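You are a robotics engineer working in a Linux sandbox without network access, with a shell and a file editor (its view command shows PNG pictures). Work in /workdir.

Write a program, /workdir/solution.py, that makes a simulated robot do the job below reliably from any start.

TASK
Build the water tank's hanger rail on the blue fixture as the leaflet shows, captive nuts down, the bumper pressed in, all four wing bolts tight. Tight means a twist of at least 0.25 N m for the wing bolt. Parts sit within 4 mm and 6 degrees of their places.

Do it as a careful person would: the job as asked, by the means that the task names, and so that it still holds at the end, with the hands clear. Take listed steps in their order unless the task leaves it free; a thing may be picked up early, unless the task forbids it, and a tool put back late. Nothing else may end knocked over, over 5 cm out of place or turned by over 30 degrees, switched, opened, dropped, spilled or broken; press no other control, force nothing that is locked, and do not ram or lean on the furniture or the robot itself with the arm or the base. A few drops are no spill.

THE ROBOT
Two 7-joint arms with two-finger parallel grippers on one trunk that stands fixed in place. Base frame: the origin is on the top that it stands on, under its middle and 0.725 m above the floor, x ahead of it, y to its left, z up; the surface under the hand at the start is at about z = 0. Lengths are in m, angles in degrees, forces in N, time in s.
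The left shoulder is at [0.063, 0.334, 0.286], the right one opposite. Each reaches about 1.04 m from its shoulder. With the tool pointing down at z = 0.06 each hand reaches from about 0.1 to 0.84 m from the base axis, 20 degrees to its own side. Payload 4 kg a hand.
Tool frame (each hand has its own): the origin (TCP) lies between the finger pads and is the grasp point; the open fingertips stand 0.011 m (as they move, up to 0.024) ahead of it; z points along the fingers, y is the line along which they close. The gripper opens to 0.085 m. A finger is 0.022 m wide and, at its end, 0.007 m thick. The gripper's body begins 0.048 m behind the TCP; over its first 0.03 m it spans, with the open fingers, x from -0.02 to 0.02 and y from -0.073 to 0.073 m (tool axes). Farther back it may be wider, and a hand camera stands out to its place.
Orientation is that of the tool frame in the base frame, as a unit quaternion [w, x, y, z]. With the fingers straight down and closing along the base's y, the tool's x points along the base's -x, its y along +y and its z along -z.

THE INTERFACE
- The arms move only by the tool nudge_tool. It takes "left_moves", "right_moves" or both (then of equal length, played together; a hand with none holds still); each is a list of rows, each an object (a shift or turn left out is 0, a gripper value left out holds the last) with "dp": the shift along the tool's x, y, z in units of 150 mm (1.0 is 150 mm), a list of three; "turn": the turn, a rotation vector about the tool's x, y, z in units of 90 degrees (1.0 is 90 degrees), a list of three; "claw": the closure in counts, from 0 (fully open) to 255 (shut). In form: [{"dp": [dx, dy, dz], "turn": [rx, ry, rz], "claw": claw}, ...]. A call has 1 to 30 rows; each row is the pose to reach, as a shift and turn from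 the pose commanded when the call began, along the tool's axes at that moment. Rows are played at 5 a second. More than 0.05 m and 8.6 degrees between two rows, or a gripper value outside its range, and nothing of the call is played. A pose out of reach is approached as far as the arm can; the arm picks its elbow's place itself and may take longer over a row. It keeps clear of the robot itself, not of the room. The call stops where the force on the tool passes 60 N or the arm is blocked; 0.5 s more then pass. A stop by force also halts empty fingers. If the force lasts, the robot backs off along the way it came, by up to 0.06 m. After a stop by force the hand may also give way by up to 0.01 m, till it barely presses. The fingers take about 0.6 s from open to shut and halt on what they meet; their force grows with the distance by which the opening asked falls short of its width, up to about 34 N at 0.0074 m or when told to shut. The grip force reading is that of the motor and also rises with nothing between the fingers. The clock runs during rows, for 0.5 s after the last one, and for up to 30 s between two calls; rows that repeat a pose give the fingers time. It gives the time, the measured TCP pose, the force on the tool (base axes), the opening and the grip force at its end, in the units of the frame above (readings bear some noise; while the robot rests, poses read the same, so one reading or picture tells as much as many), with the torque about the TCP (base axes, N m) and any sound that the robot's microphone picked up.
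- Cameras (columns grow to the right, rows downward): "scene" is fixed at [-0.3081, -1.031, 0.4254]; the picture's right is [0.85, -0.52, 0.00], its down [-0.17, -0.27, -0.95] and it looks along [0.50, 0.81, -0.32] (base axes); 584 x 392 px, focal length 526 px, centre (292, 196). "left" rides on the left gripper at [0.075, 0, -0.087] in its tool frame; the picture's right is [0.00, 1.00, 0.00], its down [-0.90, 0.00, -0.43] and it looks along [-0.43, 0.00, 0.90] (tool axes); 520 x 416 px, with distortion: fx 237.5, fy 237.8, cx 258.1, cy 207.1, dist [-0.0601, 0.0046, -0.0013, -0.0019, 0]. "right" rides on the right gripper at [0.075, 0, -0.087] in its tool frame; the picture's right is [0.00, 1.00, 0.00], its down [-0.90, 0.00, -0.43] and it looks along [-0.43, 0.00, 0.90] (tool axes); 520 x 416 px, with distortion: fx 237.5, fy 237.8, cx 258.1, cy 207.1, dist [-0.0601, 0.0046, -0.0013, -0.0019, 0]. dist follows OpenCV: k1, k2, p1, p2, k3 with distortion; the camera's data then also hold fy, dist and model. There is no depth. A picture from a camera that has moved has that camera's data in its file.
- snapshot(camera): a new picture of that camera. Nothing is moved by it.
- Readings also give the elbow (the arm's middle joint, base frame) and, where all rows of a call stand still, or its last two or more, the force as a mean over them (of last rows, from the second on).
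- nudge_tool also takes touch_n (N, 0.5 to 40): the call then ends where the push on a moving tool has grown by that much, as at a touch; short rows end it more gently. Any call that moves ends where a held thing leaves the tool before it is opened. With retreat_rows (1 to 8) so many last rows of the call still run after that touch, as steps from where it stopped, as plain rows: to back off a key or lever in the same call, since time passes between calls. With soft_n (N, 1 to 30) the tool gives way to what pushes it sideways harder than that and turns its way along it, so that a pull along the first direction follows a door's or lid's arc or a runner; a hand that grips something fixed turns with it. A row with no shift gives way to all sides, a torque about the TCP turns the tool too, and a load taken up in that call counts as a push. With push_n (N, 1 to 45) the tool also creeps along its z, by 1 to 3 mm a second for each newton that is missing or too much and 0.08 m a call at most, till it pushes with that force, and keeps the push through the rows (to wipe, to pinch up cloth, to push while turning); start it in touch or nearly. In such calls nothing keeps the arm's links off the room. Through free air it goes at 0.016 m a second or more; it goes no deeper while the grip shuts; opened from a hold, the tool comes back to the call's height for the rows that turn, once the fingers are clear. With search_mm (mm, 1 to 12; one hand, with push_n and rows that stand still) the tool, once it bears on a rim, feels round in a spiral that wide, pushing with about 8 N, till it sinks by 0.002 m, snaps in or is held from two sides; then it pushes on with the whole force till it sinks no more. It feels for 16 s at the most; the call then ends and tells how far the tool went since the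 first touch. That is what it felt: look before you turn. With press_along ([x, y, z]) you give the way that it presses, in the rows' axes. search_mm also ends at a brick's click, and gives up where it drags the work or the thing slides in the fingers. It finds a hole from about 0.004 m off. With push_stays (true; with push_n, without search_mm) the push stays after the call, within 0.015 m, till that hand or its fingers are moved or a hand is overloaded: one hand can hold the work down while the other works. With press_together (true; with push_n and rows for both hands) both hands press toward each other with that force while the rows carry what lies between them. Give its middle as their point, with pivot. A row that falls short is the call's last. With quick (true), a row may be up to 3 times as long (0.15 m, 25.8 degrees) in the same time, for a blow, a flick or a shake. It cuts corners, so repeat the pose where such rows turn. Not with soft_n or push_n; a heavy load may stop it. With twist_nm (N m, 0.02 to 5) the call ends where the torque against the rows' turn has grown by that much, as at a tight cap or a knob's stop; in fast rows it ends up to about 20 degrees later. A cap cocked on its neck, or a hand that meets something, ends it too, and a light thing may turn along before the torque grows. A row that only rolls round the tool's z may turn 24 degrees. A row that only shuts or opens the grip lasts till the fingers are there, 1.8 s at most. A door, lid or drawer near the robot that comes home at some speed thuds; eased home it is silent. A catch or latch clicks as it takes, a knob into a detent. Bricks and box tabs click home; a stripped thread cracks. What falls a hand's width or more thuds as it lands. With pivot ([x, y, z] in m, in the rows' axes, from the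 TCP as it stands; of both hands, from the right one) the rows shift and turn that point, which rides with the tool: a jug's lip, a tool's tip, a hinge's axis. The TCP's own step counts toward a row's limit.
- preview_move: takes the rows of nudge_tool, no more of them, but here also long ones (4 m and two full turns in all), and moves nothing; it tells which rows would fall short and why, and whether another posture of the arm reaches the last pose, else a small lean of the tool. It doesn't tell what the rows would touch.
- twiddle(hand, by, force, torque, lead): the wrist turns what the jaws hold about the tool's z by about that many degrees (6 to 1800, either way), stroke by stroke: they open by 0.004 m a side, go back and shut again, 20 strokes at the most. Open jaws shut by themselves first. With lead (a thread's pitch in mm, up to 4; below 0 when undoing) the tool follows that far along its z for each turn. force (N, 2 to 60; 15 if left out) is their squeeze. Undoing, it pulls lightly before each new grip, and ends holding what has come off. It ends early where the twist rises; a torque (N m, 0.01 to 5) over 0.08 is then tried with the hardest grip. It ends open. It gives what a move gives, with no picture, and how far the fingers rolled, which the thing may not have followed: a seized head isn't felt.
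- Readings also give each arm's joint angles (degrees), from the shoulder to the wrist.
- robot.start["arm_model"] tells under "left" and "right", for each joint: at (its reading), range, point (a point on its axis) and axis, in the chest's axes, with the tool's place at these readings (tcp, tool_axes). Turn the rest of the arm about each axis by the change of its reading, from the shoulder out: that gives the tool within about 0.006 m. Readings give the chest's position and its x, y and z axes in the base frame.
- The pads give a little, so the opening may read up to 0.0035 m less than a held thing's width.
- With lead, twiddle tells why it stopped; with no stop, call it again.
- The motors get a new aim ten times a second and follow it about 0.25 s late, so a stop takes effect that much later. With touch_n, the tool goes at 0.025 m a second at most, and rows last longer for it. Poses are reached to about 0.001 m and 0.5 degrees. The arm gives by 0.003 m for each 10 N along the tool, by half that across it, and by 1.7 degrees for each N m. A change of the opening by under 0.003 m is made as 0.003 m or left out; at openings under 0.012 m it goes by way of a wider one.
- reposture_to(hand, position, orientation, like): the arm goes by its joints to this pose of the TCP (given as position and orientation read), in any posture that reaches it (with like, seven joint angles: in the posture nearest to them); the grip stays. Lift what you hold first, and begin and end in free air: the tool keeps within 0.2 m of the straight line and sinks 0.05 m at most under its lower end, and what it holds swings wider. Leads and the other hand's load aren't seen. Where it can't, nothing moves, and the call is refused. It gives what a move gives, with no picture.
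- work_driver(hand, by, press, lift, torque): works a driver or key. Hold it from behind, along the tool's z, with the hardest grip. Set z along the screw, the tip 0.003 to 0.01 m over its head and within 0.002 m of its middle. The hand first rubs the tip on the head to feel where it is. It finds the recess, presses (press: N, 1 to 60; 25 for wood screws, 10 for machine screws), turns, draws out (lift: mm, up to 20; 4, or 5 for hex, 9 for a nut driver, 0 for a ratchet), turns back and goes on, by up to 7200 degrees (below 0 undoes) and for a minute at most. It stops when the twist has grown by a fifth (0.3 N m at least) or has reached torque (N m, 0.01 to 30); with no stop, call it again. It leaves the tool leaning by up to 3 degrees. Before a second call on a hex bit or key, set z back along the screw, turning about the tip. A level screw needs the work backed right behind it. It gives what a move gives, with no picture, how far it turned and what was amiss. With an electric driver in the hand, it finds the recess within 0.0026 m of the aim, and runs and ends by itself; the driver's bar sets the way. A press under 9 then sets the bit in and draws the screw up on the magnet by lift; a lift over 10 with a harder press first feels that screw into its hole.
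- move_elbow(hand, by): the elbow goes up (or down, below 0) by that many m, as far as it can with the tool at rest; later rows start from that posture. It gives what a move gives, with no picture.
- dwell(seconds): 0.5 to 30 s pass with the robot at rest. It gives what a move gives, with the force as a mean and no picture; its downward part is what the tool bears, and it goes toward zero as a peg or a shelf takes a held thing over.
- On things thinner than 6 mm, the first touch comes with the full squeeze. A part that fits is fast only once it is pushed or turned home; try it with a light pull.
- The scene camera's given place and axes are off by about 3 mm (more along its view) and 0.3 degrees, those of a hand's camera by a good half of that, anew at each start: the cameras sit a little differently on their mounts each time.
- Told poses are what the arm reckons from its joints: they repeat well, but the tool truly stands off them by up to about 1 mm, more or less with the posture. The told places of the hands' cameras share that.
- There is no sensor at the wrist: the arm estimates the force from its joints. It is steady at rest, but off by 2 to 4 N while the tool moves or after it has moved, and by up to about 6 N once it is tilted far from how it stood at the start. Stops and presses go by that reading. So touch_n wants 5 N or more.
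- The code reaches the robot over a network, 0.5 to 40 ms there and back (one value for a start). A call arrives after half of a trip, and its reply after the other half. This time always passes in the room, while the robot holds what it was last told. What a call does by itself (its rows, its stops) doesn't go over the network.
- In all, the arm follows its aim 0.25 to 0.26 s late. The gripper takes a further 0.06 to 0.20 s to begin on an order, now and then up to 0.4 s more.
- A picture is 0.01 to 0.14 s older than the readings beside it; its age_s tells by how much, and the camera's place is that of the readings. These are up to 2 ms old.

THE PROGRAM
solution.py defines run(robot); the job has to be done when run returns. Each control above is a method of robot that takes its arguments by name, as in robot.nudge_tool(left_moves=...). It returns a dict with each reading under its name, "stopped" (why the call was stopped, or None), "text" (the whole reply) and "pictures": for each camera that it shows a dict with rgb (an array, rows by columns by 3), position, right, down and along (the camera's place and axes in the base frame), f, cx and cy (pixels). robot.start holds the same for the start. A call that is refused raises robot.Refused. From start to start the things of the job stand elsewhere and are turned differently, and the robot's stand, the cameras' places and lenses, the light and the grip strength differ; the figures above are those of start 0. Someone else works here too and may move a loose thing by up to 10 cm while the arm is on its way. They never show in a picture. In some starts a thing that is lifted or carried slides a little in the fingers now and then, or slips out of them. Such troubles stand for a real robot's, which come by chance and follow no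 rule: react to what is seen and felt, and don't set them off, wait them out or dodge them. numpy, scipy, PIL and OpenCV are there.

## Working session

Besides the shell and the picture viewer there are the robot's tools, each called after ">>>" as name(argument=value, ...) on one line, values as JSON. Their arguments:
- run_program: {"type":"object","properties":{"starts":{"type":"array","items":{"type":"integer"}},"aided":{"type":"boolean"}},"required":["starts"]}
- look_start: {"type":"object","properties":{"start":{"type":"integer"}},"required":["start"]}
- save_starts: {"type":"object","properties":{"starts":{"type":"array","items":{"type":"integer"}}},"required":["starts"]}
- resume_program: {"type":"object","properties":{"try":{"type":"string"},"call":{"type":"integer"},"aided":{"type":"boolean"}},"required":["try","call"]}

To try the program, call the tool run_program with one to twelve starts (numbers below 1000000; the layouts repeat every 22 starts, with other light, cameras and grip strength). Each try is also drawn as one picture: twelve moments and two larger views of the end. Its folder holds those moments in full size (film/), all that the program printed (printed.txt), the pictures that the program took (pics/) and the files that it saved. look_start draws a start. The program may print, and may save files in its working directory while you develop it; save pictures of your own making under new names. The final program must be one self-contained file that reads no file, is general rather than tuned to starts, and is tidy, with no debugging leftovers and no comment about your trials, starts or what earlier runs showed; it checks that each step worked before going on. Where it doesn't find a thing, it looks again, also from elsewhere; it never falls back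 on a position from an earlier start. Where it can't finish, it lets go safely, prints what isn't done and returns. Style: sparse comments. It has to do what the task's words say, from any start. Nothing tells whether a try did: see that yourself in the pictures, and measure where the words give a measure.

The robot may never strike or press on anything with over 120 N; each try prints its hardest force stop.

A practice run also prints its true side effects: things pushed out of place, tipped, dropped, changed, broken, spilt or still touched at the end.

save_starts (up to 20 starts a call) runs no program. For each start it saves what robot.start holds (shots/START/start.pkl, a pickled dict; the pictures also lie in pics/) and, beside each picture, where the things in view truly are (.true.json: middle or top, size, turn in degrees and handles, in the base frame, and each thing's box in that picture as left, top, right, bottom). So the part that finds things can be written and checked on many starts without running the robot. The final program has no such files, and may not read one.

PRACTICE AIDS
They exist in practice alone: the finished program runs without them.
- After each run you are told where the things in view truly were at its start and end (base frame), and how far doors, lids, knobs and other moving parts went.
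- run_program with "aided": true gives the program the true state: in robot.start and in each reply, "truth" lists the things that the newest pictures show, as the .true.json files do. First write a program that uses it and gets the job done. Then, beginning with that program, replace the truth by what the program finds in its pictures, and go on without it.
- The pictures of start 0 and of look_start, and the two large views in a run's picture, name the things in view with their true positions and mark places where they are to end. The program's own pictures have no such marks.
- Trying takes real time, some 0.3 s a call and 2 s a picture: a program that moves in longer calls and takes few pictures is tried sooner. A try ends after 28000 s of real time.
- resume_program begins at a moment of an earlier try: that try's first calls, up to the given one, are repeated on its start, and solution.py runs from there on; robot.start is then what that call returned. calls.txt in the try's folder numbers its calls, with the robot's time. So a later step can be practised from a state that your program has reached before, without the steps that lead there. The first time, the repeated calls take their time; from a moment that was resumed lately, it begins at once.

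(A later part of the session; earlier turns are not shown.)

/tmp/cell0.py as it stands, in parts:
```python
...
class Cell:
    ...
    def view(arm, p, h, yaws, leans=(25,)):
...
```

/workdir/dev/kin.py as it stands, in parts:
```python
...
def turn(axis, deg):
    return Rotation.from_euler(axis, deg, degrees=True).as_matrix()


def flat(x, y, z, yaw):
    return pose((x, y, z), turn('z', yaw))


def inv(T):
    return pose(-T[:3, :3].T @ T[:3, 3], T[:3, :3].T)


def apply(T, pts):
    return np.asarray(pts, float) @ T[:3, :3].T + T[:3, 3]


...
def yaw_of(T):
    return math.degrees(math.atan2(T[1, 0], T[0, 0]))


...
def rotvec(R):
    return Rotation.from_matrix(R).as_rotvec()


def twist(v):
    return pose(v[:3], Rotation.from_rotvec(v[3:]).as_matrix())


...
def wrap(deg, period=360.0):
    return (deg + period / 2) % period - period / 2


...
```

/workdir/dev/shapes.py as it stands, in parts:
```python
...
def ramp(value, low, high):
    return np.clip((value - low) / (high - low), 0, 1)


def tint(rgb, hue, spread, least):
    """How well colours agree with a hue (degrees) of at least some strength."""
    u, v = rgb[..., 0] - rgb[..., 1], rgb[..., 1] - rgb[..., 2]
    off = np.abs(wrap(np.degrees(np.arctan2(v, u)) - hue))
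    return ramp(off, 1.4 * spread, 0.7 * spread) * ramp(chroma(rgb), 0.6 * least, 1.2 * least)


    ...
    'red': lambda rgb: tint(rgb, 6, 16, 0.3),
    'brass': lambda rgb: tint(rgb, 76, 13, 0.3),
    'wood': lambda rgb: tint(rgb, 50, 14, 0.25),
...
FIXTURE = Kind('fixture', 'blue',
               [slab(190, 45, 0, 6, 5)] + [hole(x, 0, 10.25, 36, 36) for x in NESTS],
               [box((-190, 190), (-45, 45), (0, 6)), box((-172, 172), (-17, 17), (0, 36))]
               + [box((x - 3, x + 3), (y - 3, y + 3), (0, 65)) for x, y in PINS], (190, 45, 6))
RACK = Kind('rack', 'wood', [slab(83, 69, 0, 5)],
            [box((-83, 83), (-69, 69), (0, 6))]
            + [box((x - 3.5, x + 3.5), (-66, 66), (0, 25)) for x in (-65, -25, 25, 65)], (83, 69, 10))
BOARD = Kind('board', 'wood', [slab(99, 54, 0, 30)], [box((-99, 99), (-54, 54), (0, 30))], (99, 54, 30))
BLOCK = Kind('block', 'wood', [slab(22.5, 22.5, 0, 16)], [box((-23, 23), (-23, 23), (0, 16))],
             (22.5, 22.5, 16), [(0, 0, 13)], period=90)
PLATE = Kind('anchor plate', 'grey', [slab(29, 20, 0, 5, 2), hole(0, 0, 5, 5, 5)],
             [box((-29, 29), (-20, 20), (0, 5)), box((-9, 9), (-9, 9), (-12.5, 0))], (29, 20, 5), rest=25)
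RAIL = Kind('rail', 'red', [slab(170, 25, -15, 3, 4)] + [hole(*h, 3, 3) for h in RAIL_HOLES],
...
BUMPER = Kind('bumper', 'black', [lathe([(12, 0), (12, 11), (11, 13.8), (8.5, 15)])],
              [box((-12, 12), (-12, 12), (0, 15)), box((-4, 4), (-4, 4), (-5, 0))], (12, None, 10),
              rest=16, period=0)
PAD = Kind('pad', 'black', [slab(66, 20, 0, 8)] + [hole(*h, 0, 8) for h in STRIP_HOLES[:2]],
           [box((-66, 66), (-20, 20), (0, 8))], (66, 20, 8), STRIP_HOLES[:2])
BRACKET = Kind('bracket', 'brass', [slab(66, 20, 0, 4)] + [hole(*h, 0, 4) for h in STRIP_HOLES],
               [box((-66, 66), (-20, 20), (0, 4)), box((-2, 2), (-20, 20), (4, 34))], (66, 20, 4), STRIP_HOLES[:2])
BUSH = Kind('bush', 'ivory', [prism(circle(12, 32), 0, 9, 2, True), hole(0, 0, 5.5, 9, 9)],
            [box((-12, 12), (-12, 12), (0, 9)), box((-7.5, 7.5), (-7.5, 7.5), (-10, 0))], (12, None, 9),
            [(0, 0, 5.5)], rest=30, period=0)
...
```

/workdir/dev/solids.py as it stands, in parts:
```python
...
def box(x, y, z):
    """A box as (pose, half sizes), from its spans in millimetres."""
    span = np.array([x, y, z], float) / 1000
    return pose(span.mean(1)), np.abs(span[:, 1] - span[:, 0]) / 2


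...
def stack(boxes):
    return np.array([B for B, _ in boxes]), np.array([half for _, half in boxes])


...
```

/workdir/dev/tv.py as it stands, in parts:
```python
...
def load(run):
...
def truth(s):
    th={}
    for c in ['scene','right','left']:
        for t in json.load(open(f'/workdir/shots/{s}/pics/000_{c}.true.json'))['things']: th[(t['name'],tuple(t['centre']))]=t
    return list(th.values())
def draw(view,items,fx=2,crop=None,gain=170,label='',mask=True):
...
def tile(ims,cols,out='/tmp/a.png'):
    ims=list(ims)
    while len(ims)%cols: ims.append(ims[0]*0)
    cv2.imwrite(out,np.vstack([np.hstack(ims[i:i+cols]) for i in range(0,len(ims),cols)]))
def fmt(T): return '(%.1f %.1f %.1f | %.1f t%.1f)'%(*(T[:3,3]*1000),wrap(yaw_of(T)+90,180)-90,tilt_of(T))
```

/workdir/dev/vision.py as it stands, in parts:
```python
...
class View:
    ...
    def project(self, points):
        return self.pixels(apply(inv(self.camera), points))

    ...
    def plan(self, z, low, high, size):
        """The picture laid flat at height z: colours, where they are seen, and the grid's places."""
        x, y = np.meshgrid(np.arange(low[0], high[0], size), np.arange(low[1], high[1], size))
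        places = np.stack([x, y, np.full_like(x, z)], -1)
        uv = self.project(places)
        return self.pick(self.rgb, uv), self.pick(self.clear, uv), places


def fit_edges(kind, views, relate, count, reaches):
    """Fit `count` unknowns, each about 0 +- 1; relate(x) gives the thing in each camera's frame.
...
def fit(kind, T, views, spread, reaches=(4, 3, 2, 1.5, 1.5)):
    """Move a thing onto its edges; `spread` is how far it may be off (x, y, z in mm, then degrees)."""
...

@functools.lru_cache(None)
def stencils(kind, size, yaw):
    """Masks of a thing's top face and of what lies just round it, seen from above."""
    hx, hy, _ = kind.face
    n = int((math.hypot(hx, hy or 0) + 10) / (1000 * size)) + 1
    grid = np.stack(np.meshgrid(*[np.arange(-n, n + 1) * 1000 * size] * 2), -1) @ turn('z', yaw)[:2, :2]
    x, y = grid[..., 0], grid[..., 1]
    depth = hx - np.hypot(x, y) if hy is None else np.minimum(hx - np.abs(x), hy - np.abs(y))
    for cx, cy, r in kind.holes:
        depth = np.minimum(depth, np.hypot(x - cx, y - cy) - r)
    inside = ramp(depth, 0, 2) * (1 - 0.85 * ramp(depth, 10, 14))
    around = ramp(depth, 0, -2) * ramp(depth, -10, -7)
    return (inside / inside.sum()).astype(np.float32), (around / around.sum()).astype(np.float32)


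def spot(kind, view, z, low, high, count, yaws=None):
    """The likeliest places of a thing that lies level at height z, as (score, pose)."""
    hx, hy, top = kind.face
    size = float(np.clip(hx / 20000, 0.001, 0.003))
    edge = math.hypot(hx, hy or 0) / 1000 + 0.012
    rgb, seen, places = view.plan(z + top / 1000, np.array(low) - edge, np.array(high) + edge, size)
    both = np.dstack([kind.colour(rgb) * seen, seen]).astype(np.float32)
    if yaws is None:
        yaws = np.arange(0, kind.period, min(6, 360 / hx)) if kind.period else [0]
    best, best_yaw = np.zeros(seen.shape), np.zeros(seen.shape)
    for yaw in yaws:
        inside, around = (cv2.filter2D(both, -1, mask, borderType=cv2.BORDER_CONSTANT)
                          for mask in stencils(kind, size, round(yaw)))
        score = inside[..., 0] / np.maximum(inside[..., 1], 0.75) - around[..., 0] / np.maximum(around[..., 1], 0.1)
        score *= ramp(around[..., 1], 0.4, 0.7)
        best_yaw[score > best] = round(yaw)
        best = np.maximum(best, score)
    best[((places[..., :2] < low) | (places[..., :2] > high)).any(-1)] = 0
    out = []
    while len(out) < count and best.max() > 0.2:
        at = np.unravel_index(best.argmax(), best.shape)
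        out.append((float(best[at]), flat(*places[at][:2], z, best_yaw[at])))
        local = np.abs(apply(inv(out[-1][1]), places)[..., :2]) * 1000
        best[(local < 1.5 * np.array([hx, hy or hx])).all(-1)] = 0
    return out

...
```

View /tmp/a.png

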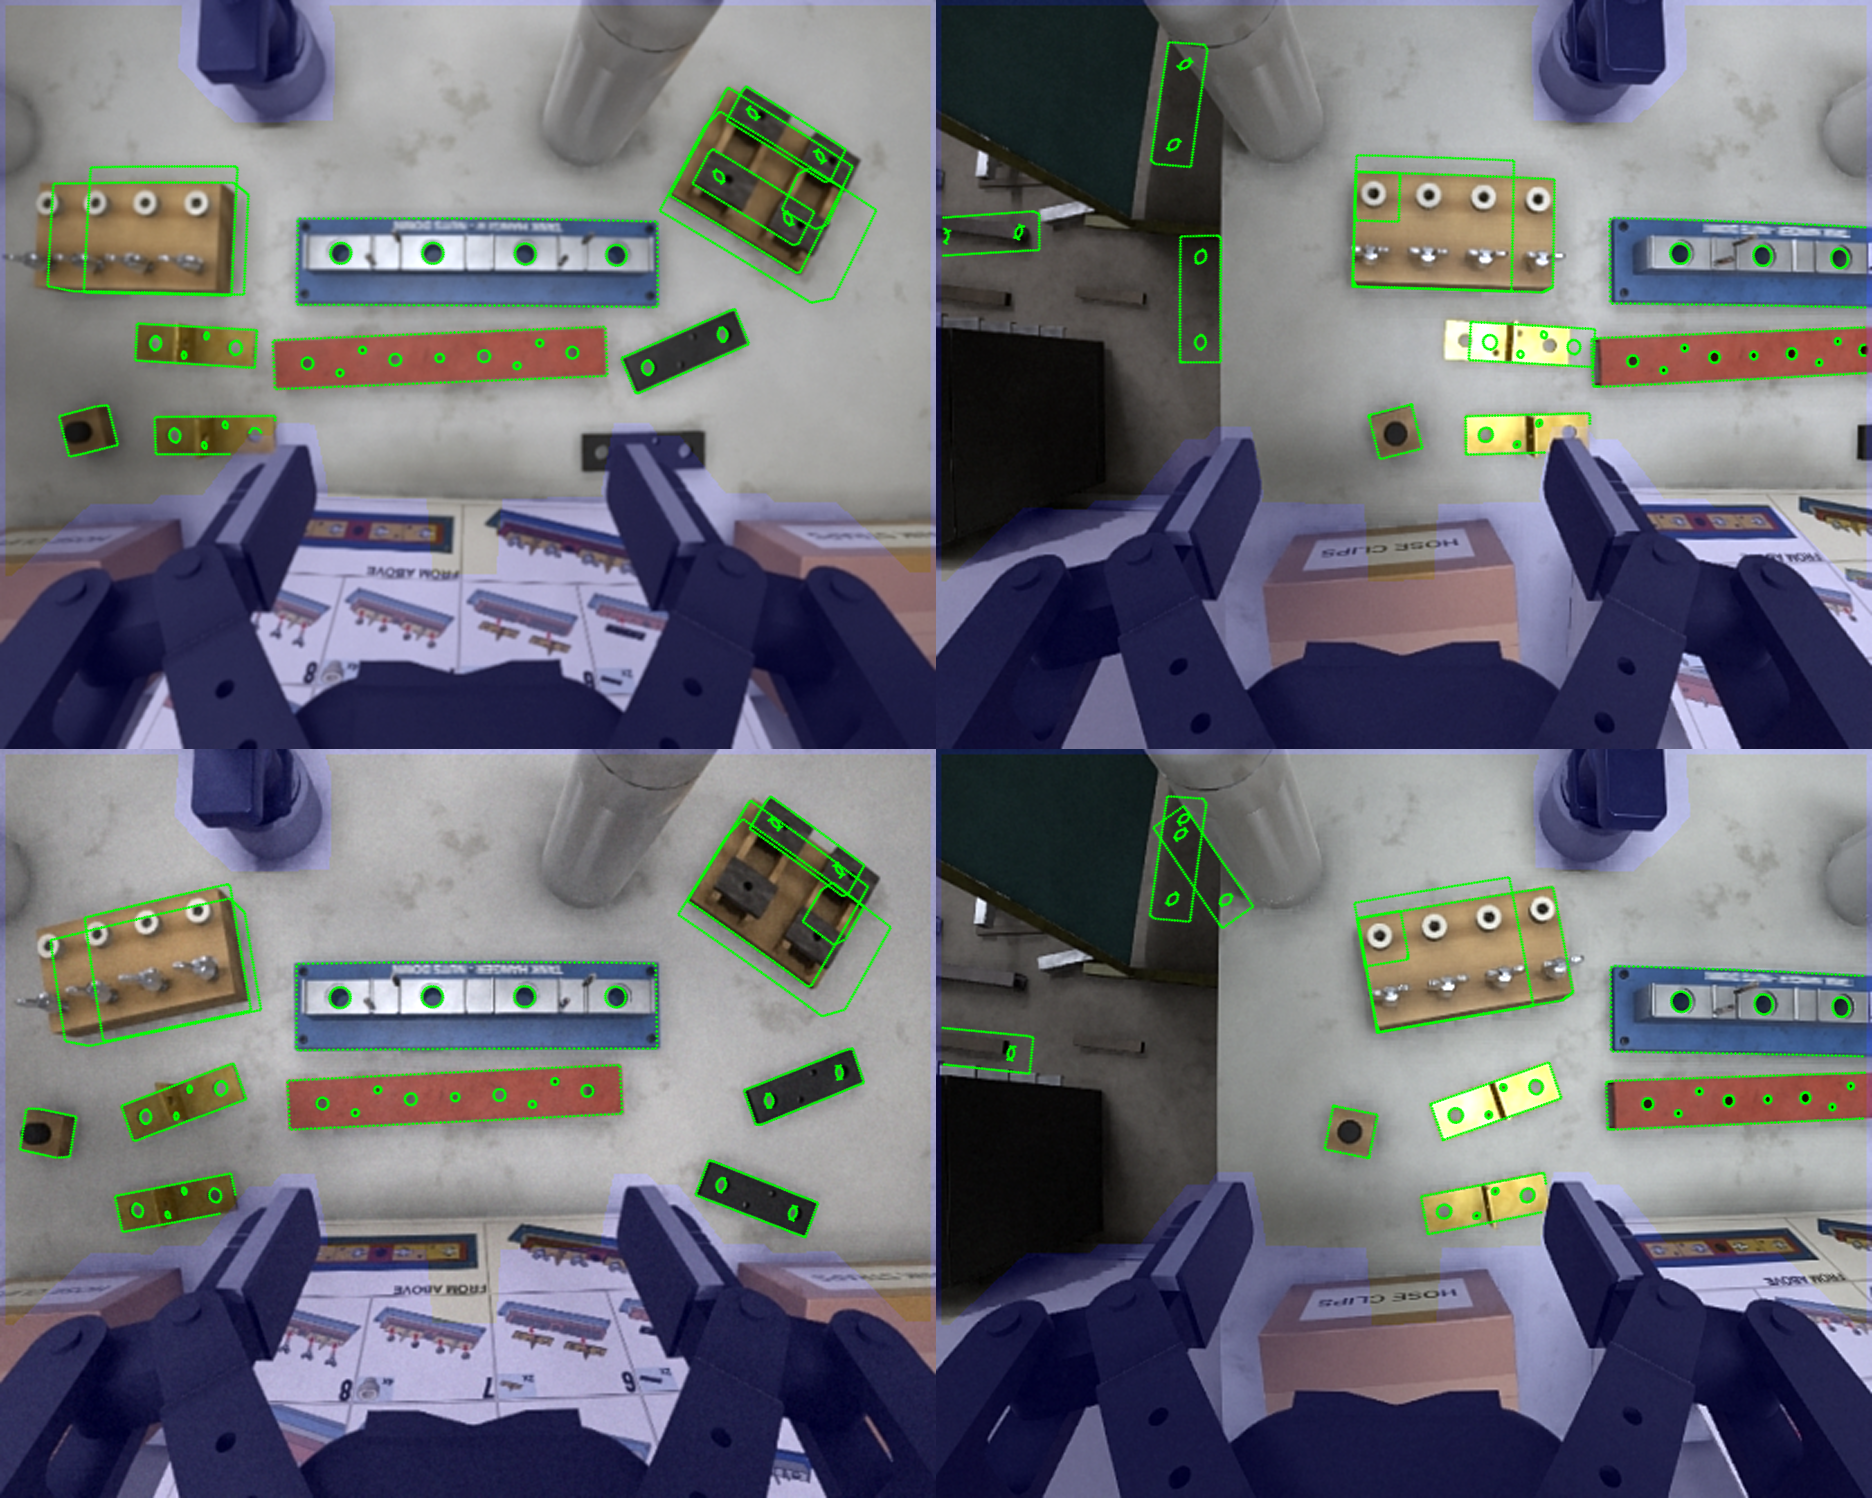

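```bash
cd /workdir; cat >> dev/vision.py <<'E'


def calibrate(views, T):
    """Fit the fixture's place and how the cameras sit on their mounts; returns the place and the share met."""
    arms = list({view.arm.name: view.arm for view in views}.values())
    level, loose = np.array([0.005, 0.005, 0, 0, 0, 0.03]), np.repeat([0.0015, 0.002], 3)

    def unpack(x):
        return T @ twist(x[:6] * level), {arm: twist(v * loose) for arm, v in zip(arms, x[6:].reshape(-1, 6))}

    def relate(x):
        where, mounts = unpack(x)
        return [inv(view.told @ mounts[view.arm]) @ where for view in views]

    x, met, _ = fit_edges(FIXTURE, views, relate, 6 + 6 * len(arms), (6, 4, 3, 2, 1.5, 1.5))
    where, mounts = unpack(x)
    for arm in arms:
        arm.mount = mounts[arm]
    return where, met
E
cat > /tmp/t2.py <<'E'
exec(open('/workdir/dev/tv.py').read())
ims=[]
for run in sys.argv[1:]:
    V=load(run)
    s=int(run.split('start')[1])
    v=V[0] if s in(1,2,5,9,10) and 0 else None
    c=[(spot(FIXTURE,v,0,(0.1,-0.35),(0.35,0.35),1),v) for v in V[:2]]
    (sc,T),v=max(((a[0],v) for a,v in c if a),key=lambda a:a[0][0])
    T,met,n=fit(FIXTURE,T,[v],(5,5,0,0,0,5))
    print(run,len(V),fmt(T),met)
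    for name,vs in (('R',V[6:10]),('L',V[10:14]),('both',V[6:14])):
        W,met=calibrate(vs,T)
        print('  ',name,'(%.2f %.2f %.2f)'%(*W[:2,3]*1000,yaw_of(W)),'%.2f'%met,[(a.name,np.round(a.mount[:3,3]*1000,2).tolist(),np.round(np.degrees(rotvec(a.mount[:3,:3])),2).tolist()) for a in {v.arm for v in vs}])
    o=[]
    for v in V:
        W2,met,n=fit(FIXTURE,W,[v],(5,5,5,0,0,5))
        if n>100: o.append('%s%s%.2f'%(v.arm.name[0],np.round((W2-W)[:3,3]*1000,1),met))
    print('   ',' '.join(o))
    if len(ims)<4:
        for v in (V[6],V[11]): ims.append(draw(v,[(FIXTURE,W)],3,(v.project(W[:3,3]+[0,0,0.02]),300,240),mask=False))
tile(ims,2)
E
python3 /tmp/t2.py 009_start2 009_start9 009_start5 009_start10 008_start0 008_start1
```

```text
009_start2 14 (210.0 213.9 0.0 | -90.0 t0.0) 0.9955752491950989
   R (209.24 214.54 89.93) 0.96 [('right', [-0.04, -0.69, -2.44], [-0.02, -0.05, 0.01])]
   L (209.87 215.18 90.03) 0.94 [('left', [0.94, -2.03, 0.63], [0.1, 0.16, 0.03])]
   both (209.44 214.83 90.23) 0.93 [('left', [0.77, -1.92, 0.92], [0.11, 0.16, -0.19]), ('right', [-0.25, -0.74, -2.29], [-0.03, -0.01, -0.27])]
    l[ 0.3 -0.5 -0.9]1.00 r[-2.6  0.2 -0.4]1.00 l[ 2.1 -0.3 -1.5]1.00 r[-1.9 -0.4  0.6]0.98 r[-2.  -0.7  0.9]0.96 r[-0.4 -0.3  0.1]0.98 r[ 0.1 -0.4  0.3]0.99 r[-0.4 -0.3 -0.5]0.91 r[ 0.  -0.2 -0.2]0.98 l[-0.1  0.1  0.1]0.93 l[ 0.4 -0.1  0. ]1.00 l[0.1 0.4 0.2]0.92 l[0.9 0.8 0. ]1.00
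009_start9 14 (209.3 213.5 0.0 | -90.0 t0.0) 1.0
   R (210.21 214.92 89.99) 0.95 [('right', [0.97, 0.91, 1.52], [0.02, -0.01, 0.01])]
   L (209.28 215.64 90.39) 0.92 [('left', [-0.77, 0.54, 3.94], [-0.02, 0.07, 0.01])]
   both (209.97 215.27 89.86) 0.91 [('left', [-0.75, 0.6, 4.1], [0.01, 0.06, 0.52]), ('right', [1.01, 0.74, 1.62], [-0.02, -0.01, 0.15])]
    l[-1.5  0.6  0.6]0.98 r[ 1.2 -0.4 -1.8]1.00 l[-0.9 -0.3  1.4]1.00 r[ 1.  -1.4  0.1]1.00 r[ 1.2 -0.5 -0.2]0.99 r[ 0.  -0.5 -0.2]0.96 r[ 0.5 -0.3  0.4]0.96 r[-0.  -0.4 -0.2]0.93 r[ 0.3 -0.2 -0. ]1.00 l[-0.5 -0.4  1. ]0.95 l[0.1 0.4 0.4]1.00 l[-0.3  0.5 -0.2]0.92 l[-0.1  0.6  0.3]0.98
009_start5 14 (211.8 -186.7 0.0 | -90.2 t0.0) 1.0
   R (211.00 -185.09 89.80) 0.94 [('right', [0.67, -0.24, -0.72], [-0.03, 0.08, -0.03])]
   L (211.36 -185.12 89.95) 0.96 [('left', [1.16, 0.0, 4.59], [-0.09, 0.05, -0.05])]
   both (211.29 -185.08 90.00) 0.95 [('right', [0.63, -0.28, -0.74], [-0.03, 0.09, -0.22]), ('left', [1.11, 0.0, 4.57], [-0.09, 0.06, -0.1])]
    l[-1.6 -0.7 -2.8]1.00 r[ 0.1 -0.8 -0.4]1.00 l[-0.7 -0.5 -1.2]1.00 l[-1.   0.5 -0.2]0.96 r[-0.5 -0.3 -0.4]1.00 r[-0.5 -0.3  0.3]0.95 r[ 0.4 -0.1  0.5]1.00 r[-0.2  0.3  0.1]0.92 r[ 0.1  0.5 -0.2]0.95 l[-0.1  0.1 -0.3]0.97 l[0.1 0.1 0.8]0.97 l[-0.1  0.1  0. ]0.94 l[ 0.3 -0.2  0.7]0.96
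009_start10 14 (207.7 -186.3 0.0 | -90.3 t0.0) 0.991304337978363
   R (209.44 -185.69 89.94) 0.96 [('right', [0.74, 0.83, 4.52], [-0.06, -0.02, -0.01])]
   L (209.17 -185.67 89.86) 0.97 [('left', [-0.76, -0.21, 2.93], [-0.03, 0.04, -0.05])]
   both (209.24 -185.69 89.80) 0.96 [('right', [0.73, 0.9, 4.51], [-0.05, -0.01, 0.13]), ('left', [-0.71, -0.16, 2.99], [-0.02, 0.04, 0.01])]
    l[-1.6 -1.  -3.2]0.99 r[ 0.  -0.4 -0.1]1.00 l[-0.9 -0.7 -2.4]1.00 l[-0.8  0.9 -0.1]0.92 r[ 1.5  0.3 -0.4]1.00 r[-0.1  0.   0.4]0.93 r[ 0.4 -0.2  0.3]0.98 r[0.  0.2 0.4]0.93 r[0.2 0.2 0.2]1.00 l[-0.2  0.2 -0. ]0.98 l[ 0.2  0.1 -0.1]0.97 l[-0.3  0.1 -0.2]0.94 l[ 0.2 -0.6  0.1]0.96
008_start0 14 (208.1 -183.5 0.0 | -90.1 t0.0) 0.9826086759567261
   R (210.73 -184.59 89.95) 0.95 [('right', [-0.3, -0.28, 0.26], [-0.06, -0.16, -0.02])]
   L (209.59 -184.86 89.98) 0.95 [('left', [0.92, 1.31, -2.46], [-0.04, 0.04, -0.03])]
   both (209.91 -184.69 89.51) 0.92 [('left', [1.37, 1.32, -2.66], [-0.06, -0.05, 0.37]), ('right', [-0.31, -0.15, 0.82], [-0.04, -0.13, 0.44])]
    l[-3.6  0.2 -1.1]1.00 r[ 0.6  1.4 -0.7]1.00 l[-2.7 -0.5 -0.8]1.00 l[-2.8  1.2 -0.2]0.96 r[ 4.   0.5 -1.8]1.00 r[ 0.1  0.2 -0.3]0.97 r[ 1. -0. -0.]1.00 r[0.1 0.1 0.2]0.93 r[ 0.5  0.4 -0.7]0.97 l[-0.3 -0.1 -0. ]0.95 l[-0.1 -0.1  0.6]0.98 l[-0.6  0.1 -0.2]0.97 l[-0.3 -0.4  0.2]0.96
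008_start1 14 (204.6 216.0 0.0 | -89.9 t0.0) 1.0
   R (210.10 214.45 89.99) 0.96 [('right', [-1.3, 3.42, -0.77], [-0.11, -0.08, 0.02])]
   L (209.43 214.85 89.94) 0.88 [('left', [-1.11, 0.45, -0.76], [0.08, 0.04, 0.02])]
   both (209.96 214.60 89.78) 0.88 [('left', [-0.78, 0.18, -0.71], [0.1, -0.01, 0.18]), ('right', [-1.22, 3.45, -0.73], [-0.11, -0.1, 0.2])]
    l[-1.1  1.2  0.1]1.00 r[ 0.1  0.6 -1. ]1.00 l[-1.3  0.4  0.1]1.00 r[ 0.9 -0.2 -0.5]0.99 r[0.8 0.3 0.7]0.95 r[-0.1 -0.1  0. ]0.99 r[ 0.4 -0.2  0.5]0.92 r[-0.1 -0.3 -0.2]0.93 r[ 0.4 -0.1  0.1]1.00 l[-1.3  0.4  0.6]0.96 l[0.1 0.2 0.3]0.97 l[-0.3  0.1  0. ]0.96 l[0.2 0.2 0.1]0.99
```

View /tmp/a.png

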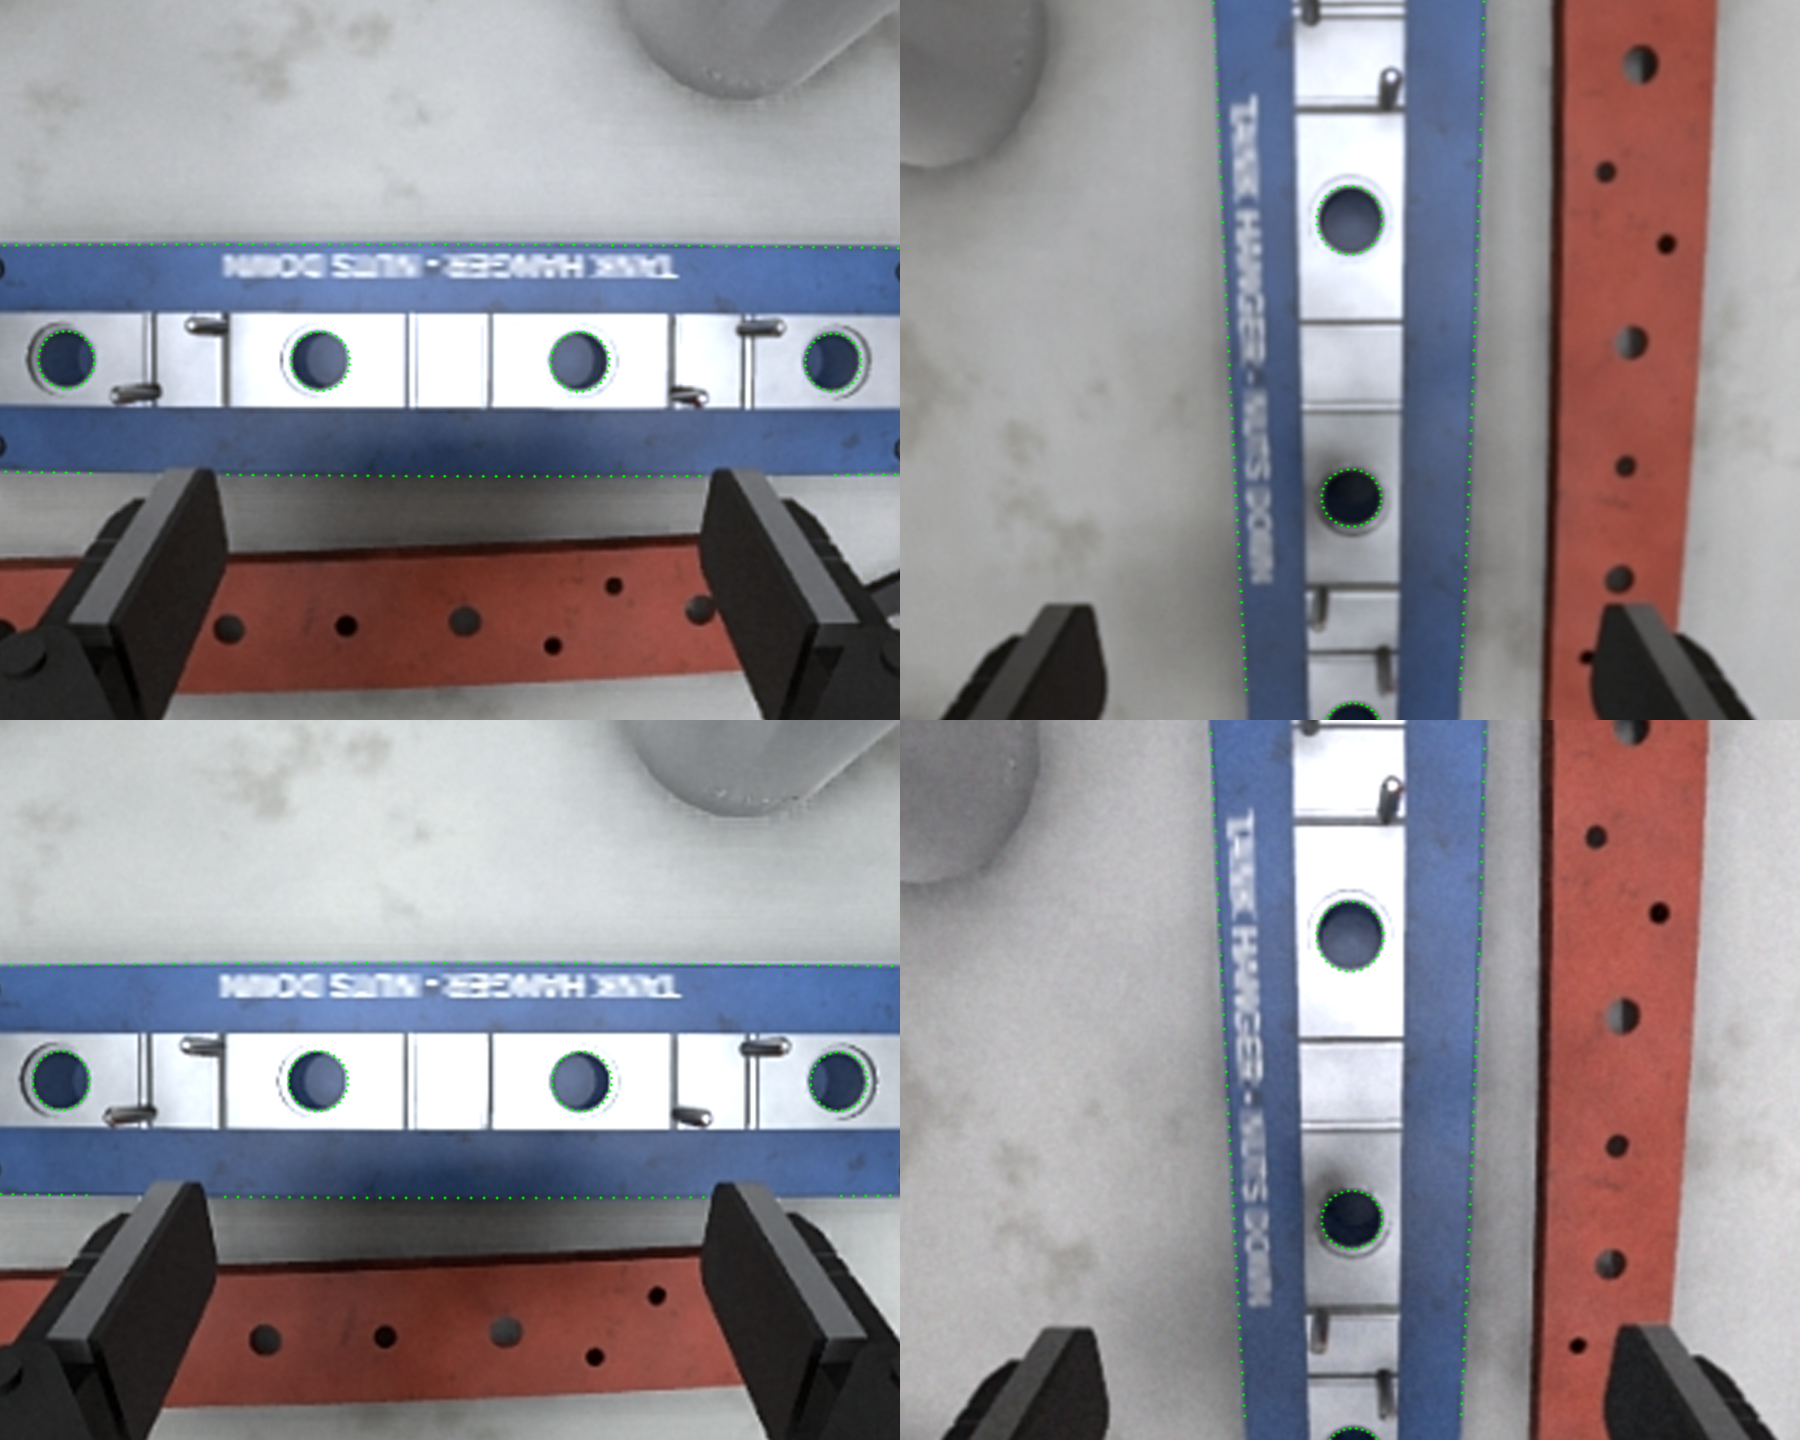

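```bash
cd /workdir; python3 - <<'E'
import re
s=open('dev/vision.py').read()
a=s.index('@functools.lru_cache'); b=s.index('def calibrate')
new='''@functools.lru_cache(None)
def stencils(kind, size, yaw):
    """Masks for a thing seen from above: its top face, what lies round it, and its edges' directions."""
    hx, hy, _ = kind.face
    mm = 1000 * size
    n = int((math.hypot(hx, hy or 0) + 10) / mm) + 1
    grid = np.stack(np.meshgrid(*[np.arange(-n, n + 1) * mm] * 2), -1) @ turn('z', yaw)[:2, :2]
    x, y = grid[..., 0], grid[..., 1]
    depth = hx - np.hypot(x, y) if hy is None else np.minimum(hx - np.abs(x), hy - np.abs(y))
    for cx, cy, r in kind.holes:
        depth = np.minimum(depth, np.hypot(x - cx, y - cy) - r)
    inside = ramp(depth, 0, 2) * (1 - 0.85 * ramp(depth, 10, 14))
    around = ramp(depth, 0, -2) * ramp(depth, -10, -7)
    band = ramp(np.abs(depth), 1.3 * mm, 0.3 * mm)
    angle = 2 * np.arctan2(*np.gradient(depth))
    masks = inside / inside.sum(), around / around.sum(), band * np.cos(angle), band * np.sin(angle)
    return [(mask / (1 if k < 2 else band.sum())).astype(np.float32) for k, mask in enumerate(masks)]


def edge_field(rgb):
    """Edges as vectors of twice their direction, up to 1 long."""
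    gx, gy = (cv2.Sobel(rgb, cv2.CV_32F, *d) / 8 for d in ((1, 0), (0, 1)))
    field = np.dstack([(gx * gx - gy * gy).sum(2), 2 * (gx * gy).sum(2)])
    size = np.linalg.norm(field, axis=2) + 1e-9
    return field * (ramp(np.sqrt(size) / (rgb.mean(2) + 0.15), 0.02, 0.12) / size)[..., None]


def spot(kind, view, z, low, high, count):
    """The likeliest places of a thing that lies level at height z, as (score, pose)."""
    hx, hy, top = kind.face
    size = float(np.clip(hx / 20000, 0.001, 0.003))
    edge = math.hypot(hx, hy or 0) / 1000 + 0.012
    rgb, seen, places = view.plan(z + top / 1000, np.array(low) - edge, np.array(high) + edge, size)
    both = np.dstack([kind.colour(rgb) * seen, seen]).astype(np.float32)
    field = (edge_field(rgb) * seen[..., None]).astype(np.float32)
    best, best_yaw = np.zeros(seen.shape), np.zeros(seen.shape)
    for yaw in np.arange(0, kind.period or 1, min(6, 360 // hx)):
        inside, around, *edges = (cv2.filter2D(image, -1, mask, borderType=cv2.BORDER_CONSTANT) for image, mask in
                                  zip((both, both, field[..., 0], field[..., 1]), stencils(kind, size, yaw)))
        filled = inside[..., 0] / np.maximum(inside[..., 1], 0.75)
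        spilt = around[..., 0] / np.maximum(around[..., 1], 0.1)
        score = (filled * (1 + sum(edges) / np.maximum(around[..., 1], 0.75)) - spilt) / 2
        score *= ramp(around[..., 1], 0.4, 0.7)
        best_yaw[score > best] = yaw
        best = np.maximum(best, score)
    best[((places[..., :2] < low) | (places[..., :2] > high)).any(-1)] = 0
    out = []
    while len(out) < count and best.max() > 0.2:
        at = np.unravel_index(best.argmax(), best.shape)
        out.append((float(best[at]), flat(*places[at][:2], z, best_yaw[at])))
        local = np.abs(apply(inv(out[-1][1]), places)[..., :2]) * 1000
        best[(local < 1.5 * np.array([hx, hy or hx])).all(-1)] = 0
    return out


'''
open('dev/vision.py','w').write(s[:a]+new+s[b:])
s=open('dev/shapes.py').read()
s=s.replace("tint(rgb, 76, 13, 0.3)","tint(rgb, 85, 22, 0.25)")
s=s.replace("(29, 20, 5), rest=25)","(29, 20, 5), [(0, 0, 5)], rest=25)")
s=s.replace("""[box((-29, 29), (-20, 20), (0, 5)), box((-9, 9), (-9, 9), (-12.5, 0))], (29, 20, 5), [(0, 0, 5)], rest=25)""","""[box((-29, 29), (-20, 20), (0, 5)), box((-9, 9), (-9, 9), (-12.5, 0))], (29, 20, 5), rest=25)""")
open('dev/shapes.py','w').write(s)
E
cat >> dev/tv.py <<'E'
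def calibrated(run):
    V=load(run)
    c=[(spot(FIXTURE,v,0,(0.18,-0.22),(0.24,0.25),1),v) for v in V[:2]]
    (sc,T),v=max(((a[0],v) for a,v in c if a),key=lambda a:a[0][0])
    T,met,n=fit(FIXTURE,T,[v],(5,5,0,0,0,5))
    calibrate(V[6:10],T); W,_=calibrate(V[10:14],T)
    return V,W
def nearest(th,name,T):
    c=[t for t in th if name in t['name']]
    if not c: return '?'
    t=min(c,key=lambda t:np.hypot(*(np.array(t['centre'][:2])-T[:2,3])))
    d=(T[:2,3]-t['centre'][:2])*1000
    return '[%.1f %.1f %.1f]'%(*d,wrap(yaw_of(T)-t['yaw'],180)) if np.hypot(*d)<15 else '[-]'
E
cat > /tmp/t3.py <<'E'
exec(open('/workdir/dev/tv.py').read())
ims=[]
for run in sys.argv[1:]:
    V,W=calibrated(run); th=truth(int(run.split('start')[1])); y=W[1,3]
    for i,kinds in ((0,((PLATE,5),)),(2,((PLATE,5),(RACK,1))),(3,((PAD,2),(PLATE,5))),(1,((BUSH,5),(BRACKET,2),(BOARD,1))),(4,((BUSH,5),(BOARD,1))),(5,((BUMPER,2),(BRACKET,2),(BLOCK,1)))):
        v=V[i]; items=[]
        for kind,n in kinds:
            lo,hi=((0,y+0.15),(0.46,y+0.5)) if i in(0,2,3) else ((0,y-0.5),(0.46,y-0.18))
            s=''
            for sc,T in spot(kind,v,kind.rest,lo,hi,n):
                T2,met,shown=fit(kind,T,[v],(3,3,0,0,0,5*bool(kind.period)))
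                s+=' %.2f/%.2f%s'%(sc,met,nearest(th,kind.name,T2))
                if sc>0.3: items.append((kind,T2))
            print(run[4:],i,kind.name,s)
        if i in (2,4): ims.append(draw(v,items,4,(v.project(np.mean([T[:3,3] for k,T in items],0)),220,180),mask=False))
tile(ims,2)
E
python3 /tmp/t3.py 009_start2 009_start10
```

```text
start2 0 anchor plate  0.79/0.78[0.2 -0.8 -0.4] 0.68/0.82[1.2 -0.8 -0.3] 0.68/0.70[-0.4 -2.1 -0.3] 0.62/0.75[0.7 -2.1 -0.1] 0.41/0.66[-]
start2 2 anchor plate  0.71/0.69[-0.5 0.1 0.7] 0.66/0.83[0.2 -0.0 -1.1] 0.63/0.81[0.9 0.6 -0.5] 0.58/0.75[-1.2 0.9 -0.5] 0.38/0.34[-]
start2 2 rack  0.58/0.77[-]
start2 3 pad  0.88/0.98[-0.1 0.9 -0.2] 0.80/0.99[0.6 0.7 0.4]
start2 3 anchor plate  0.84/0.79[1.0 -0.1 -0.4] 0.72/0.92[1.5 1.1 -0.3] 0.71/0.92[1.8 -0.1 -0.1] 0.36/0.68[-] 0.35/0.66[-]
start2 1 bush  0.96/0.92[-0.1 0.3 -88.0] 0.95/0.93[-0.6 0.7 -88.0] 0.94/0.92[-0.2 -0.1 -88.0] 0.89/0.93[-0.7 0.2 -88.0] 0.34/0.55[-]
start2 1 bracket  0.83/0.93[-0.9 0.4 0.1] 0.64/0.99[-1.0 0.2 -0.1]
start2 1 board  0.67/0.96?
start2 4 bush  0.96/0.96[-1.3 0.6 -88.0] 0.95/1.00[-0.6 0.3 -88.0] 0.91/0.91[-0.7 -0.0 -88.0] 0.84/0.90[-1.0 0.2 -88.0] 0.30/0.14[-]
start2 4 board  0.74/0.85?
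start2 5 bumper  1.00/1.00?
start2 5 bracket  0.88/0.99[-0.6 -0.0 0.3] 0.82/0.98[-0.7 0.1 -0.2]
start2 5 block  0.86/0.98?
start10 0 anchor plate  0.62/0.81[0.9 -0.7 -0.8] 0.59/0.71[-0.7 -0.2 1.0] 0.59/0.84[0.4 -1.3 0.2] 0.55/0.78[-1.1 -0.7 1.9] 0.50/0.48[-]
start10 2 anchor plate  0.60/0.48[-] 0.59/0.68[-0.8 -0.7 -2.2] 0.57/0.72[-1.7 0.0 0.1] 0.56/0.84[-0.7 0.3 0.5] 0.55/0.62[-1.0 -0.6 0.6]
start10 2 rack  0.48/0.76[-]
start10 3 pad  0.89/1.00[-0.2 -0.3 0.3] 0.85/1.00[-0.1 -0.8 0.2]
start10 3 anchor plate  0.75/0.77[0.6 -0.2 0.4] 0.73/0.96[2.2 -0.9 0.4] 0.72/0.75[0.5 0.2 0.5] 0.39/0.26[-] 0.33/0.43[-]
start10 1 bush  0.96/0.95[-0.3 -0.3 -75.0] 0.96/0.97[0.6 -0.5 -75.0] 0.95/0.95[0.4 -0.4 -75.0] 0.77/0.96[0.1 -0.2 -75.0] 0.43/0.53[-]
start10 1 bracket  0.86/0.89[-1.1 -0.1 -0.1] 0.83/0.90[-0.5 -0.1 0.4]
start10 1 board  0.61/0.97?
start10 4 bush  0.98/0.96[0.6 -0.6 -75.0] 0.98/0.97[0.8 -0.8 -75.0] 0.93/0.95[-0.1 -1.0 -75.0] 0.30/0.39[-] 0.29/0.21[-]
start10 4 board  0.75/0.84?
start10 5 bumper  0.34/0.24? 0.23/0.36?
start10 5 bracket  0.82/0.93[0.3 0.1 1.3] 0.79/0.96[-0.5 -0.0 -0.1]
start10 5 block  0.32/0.29?
```

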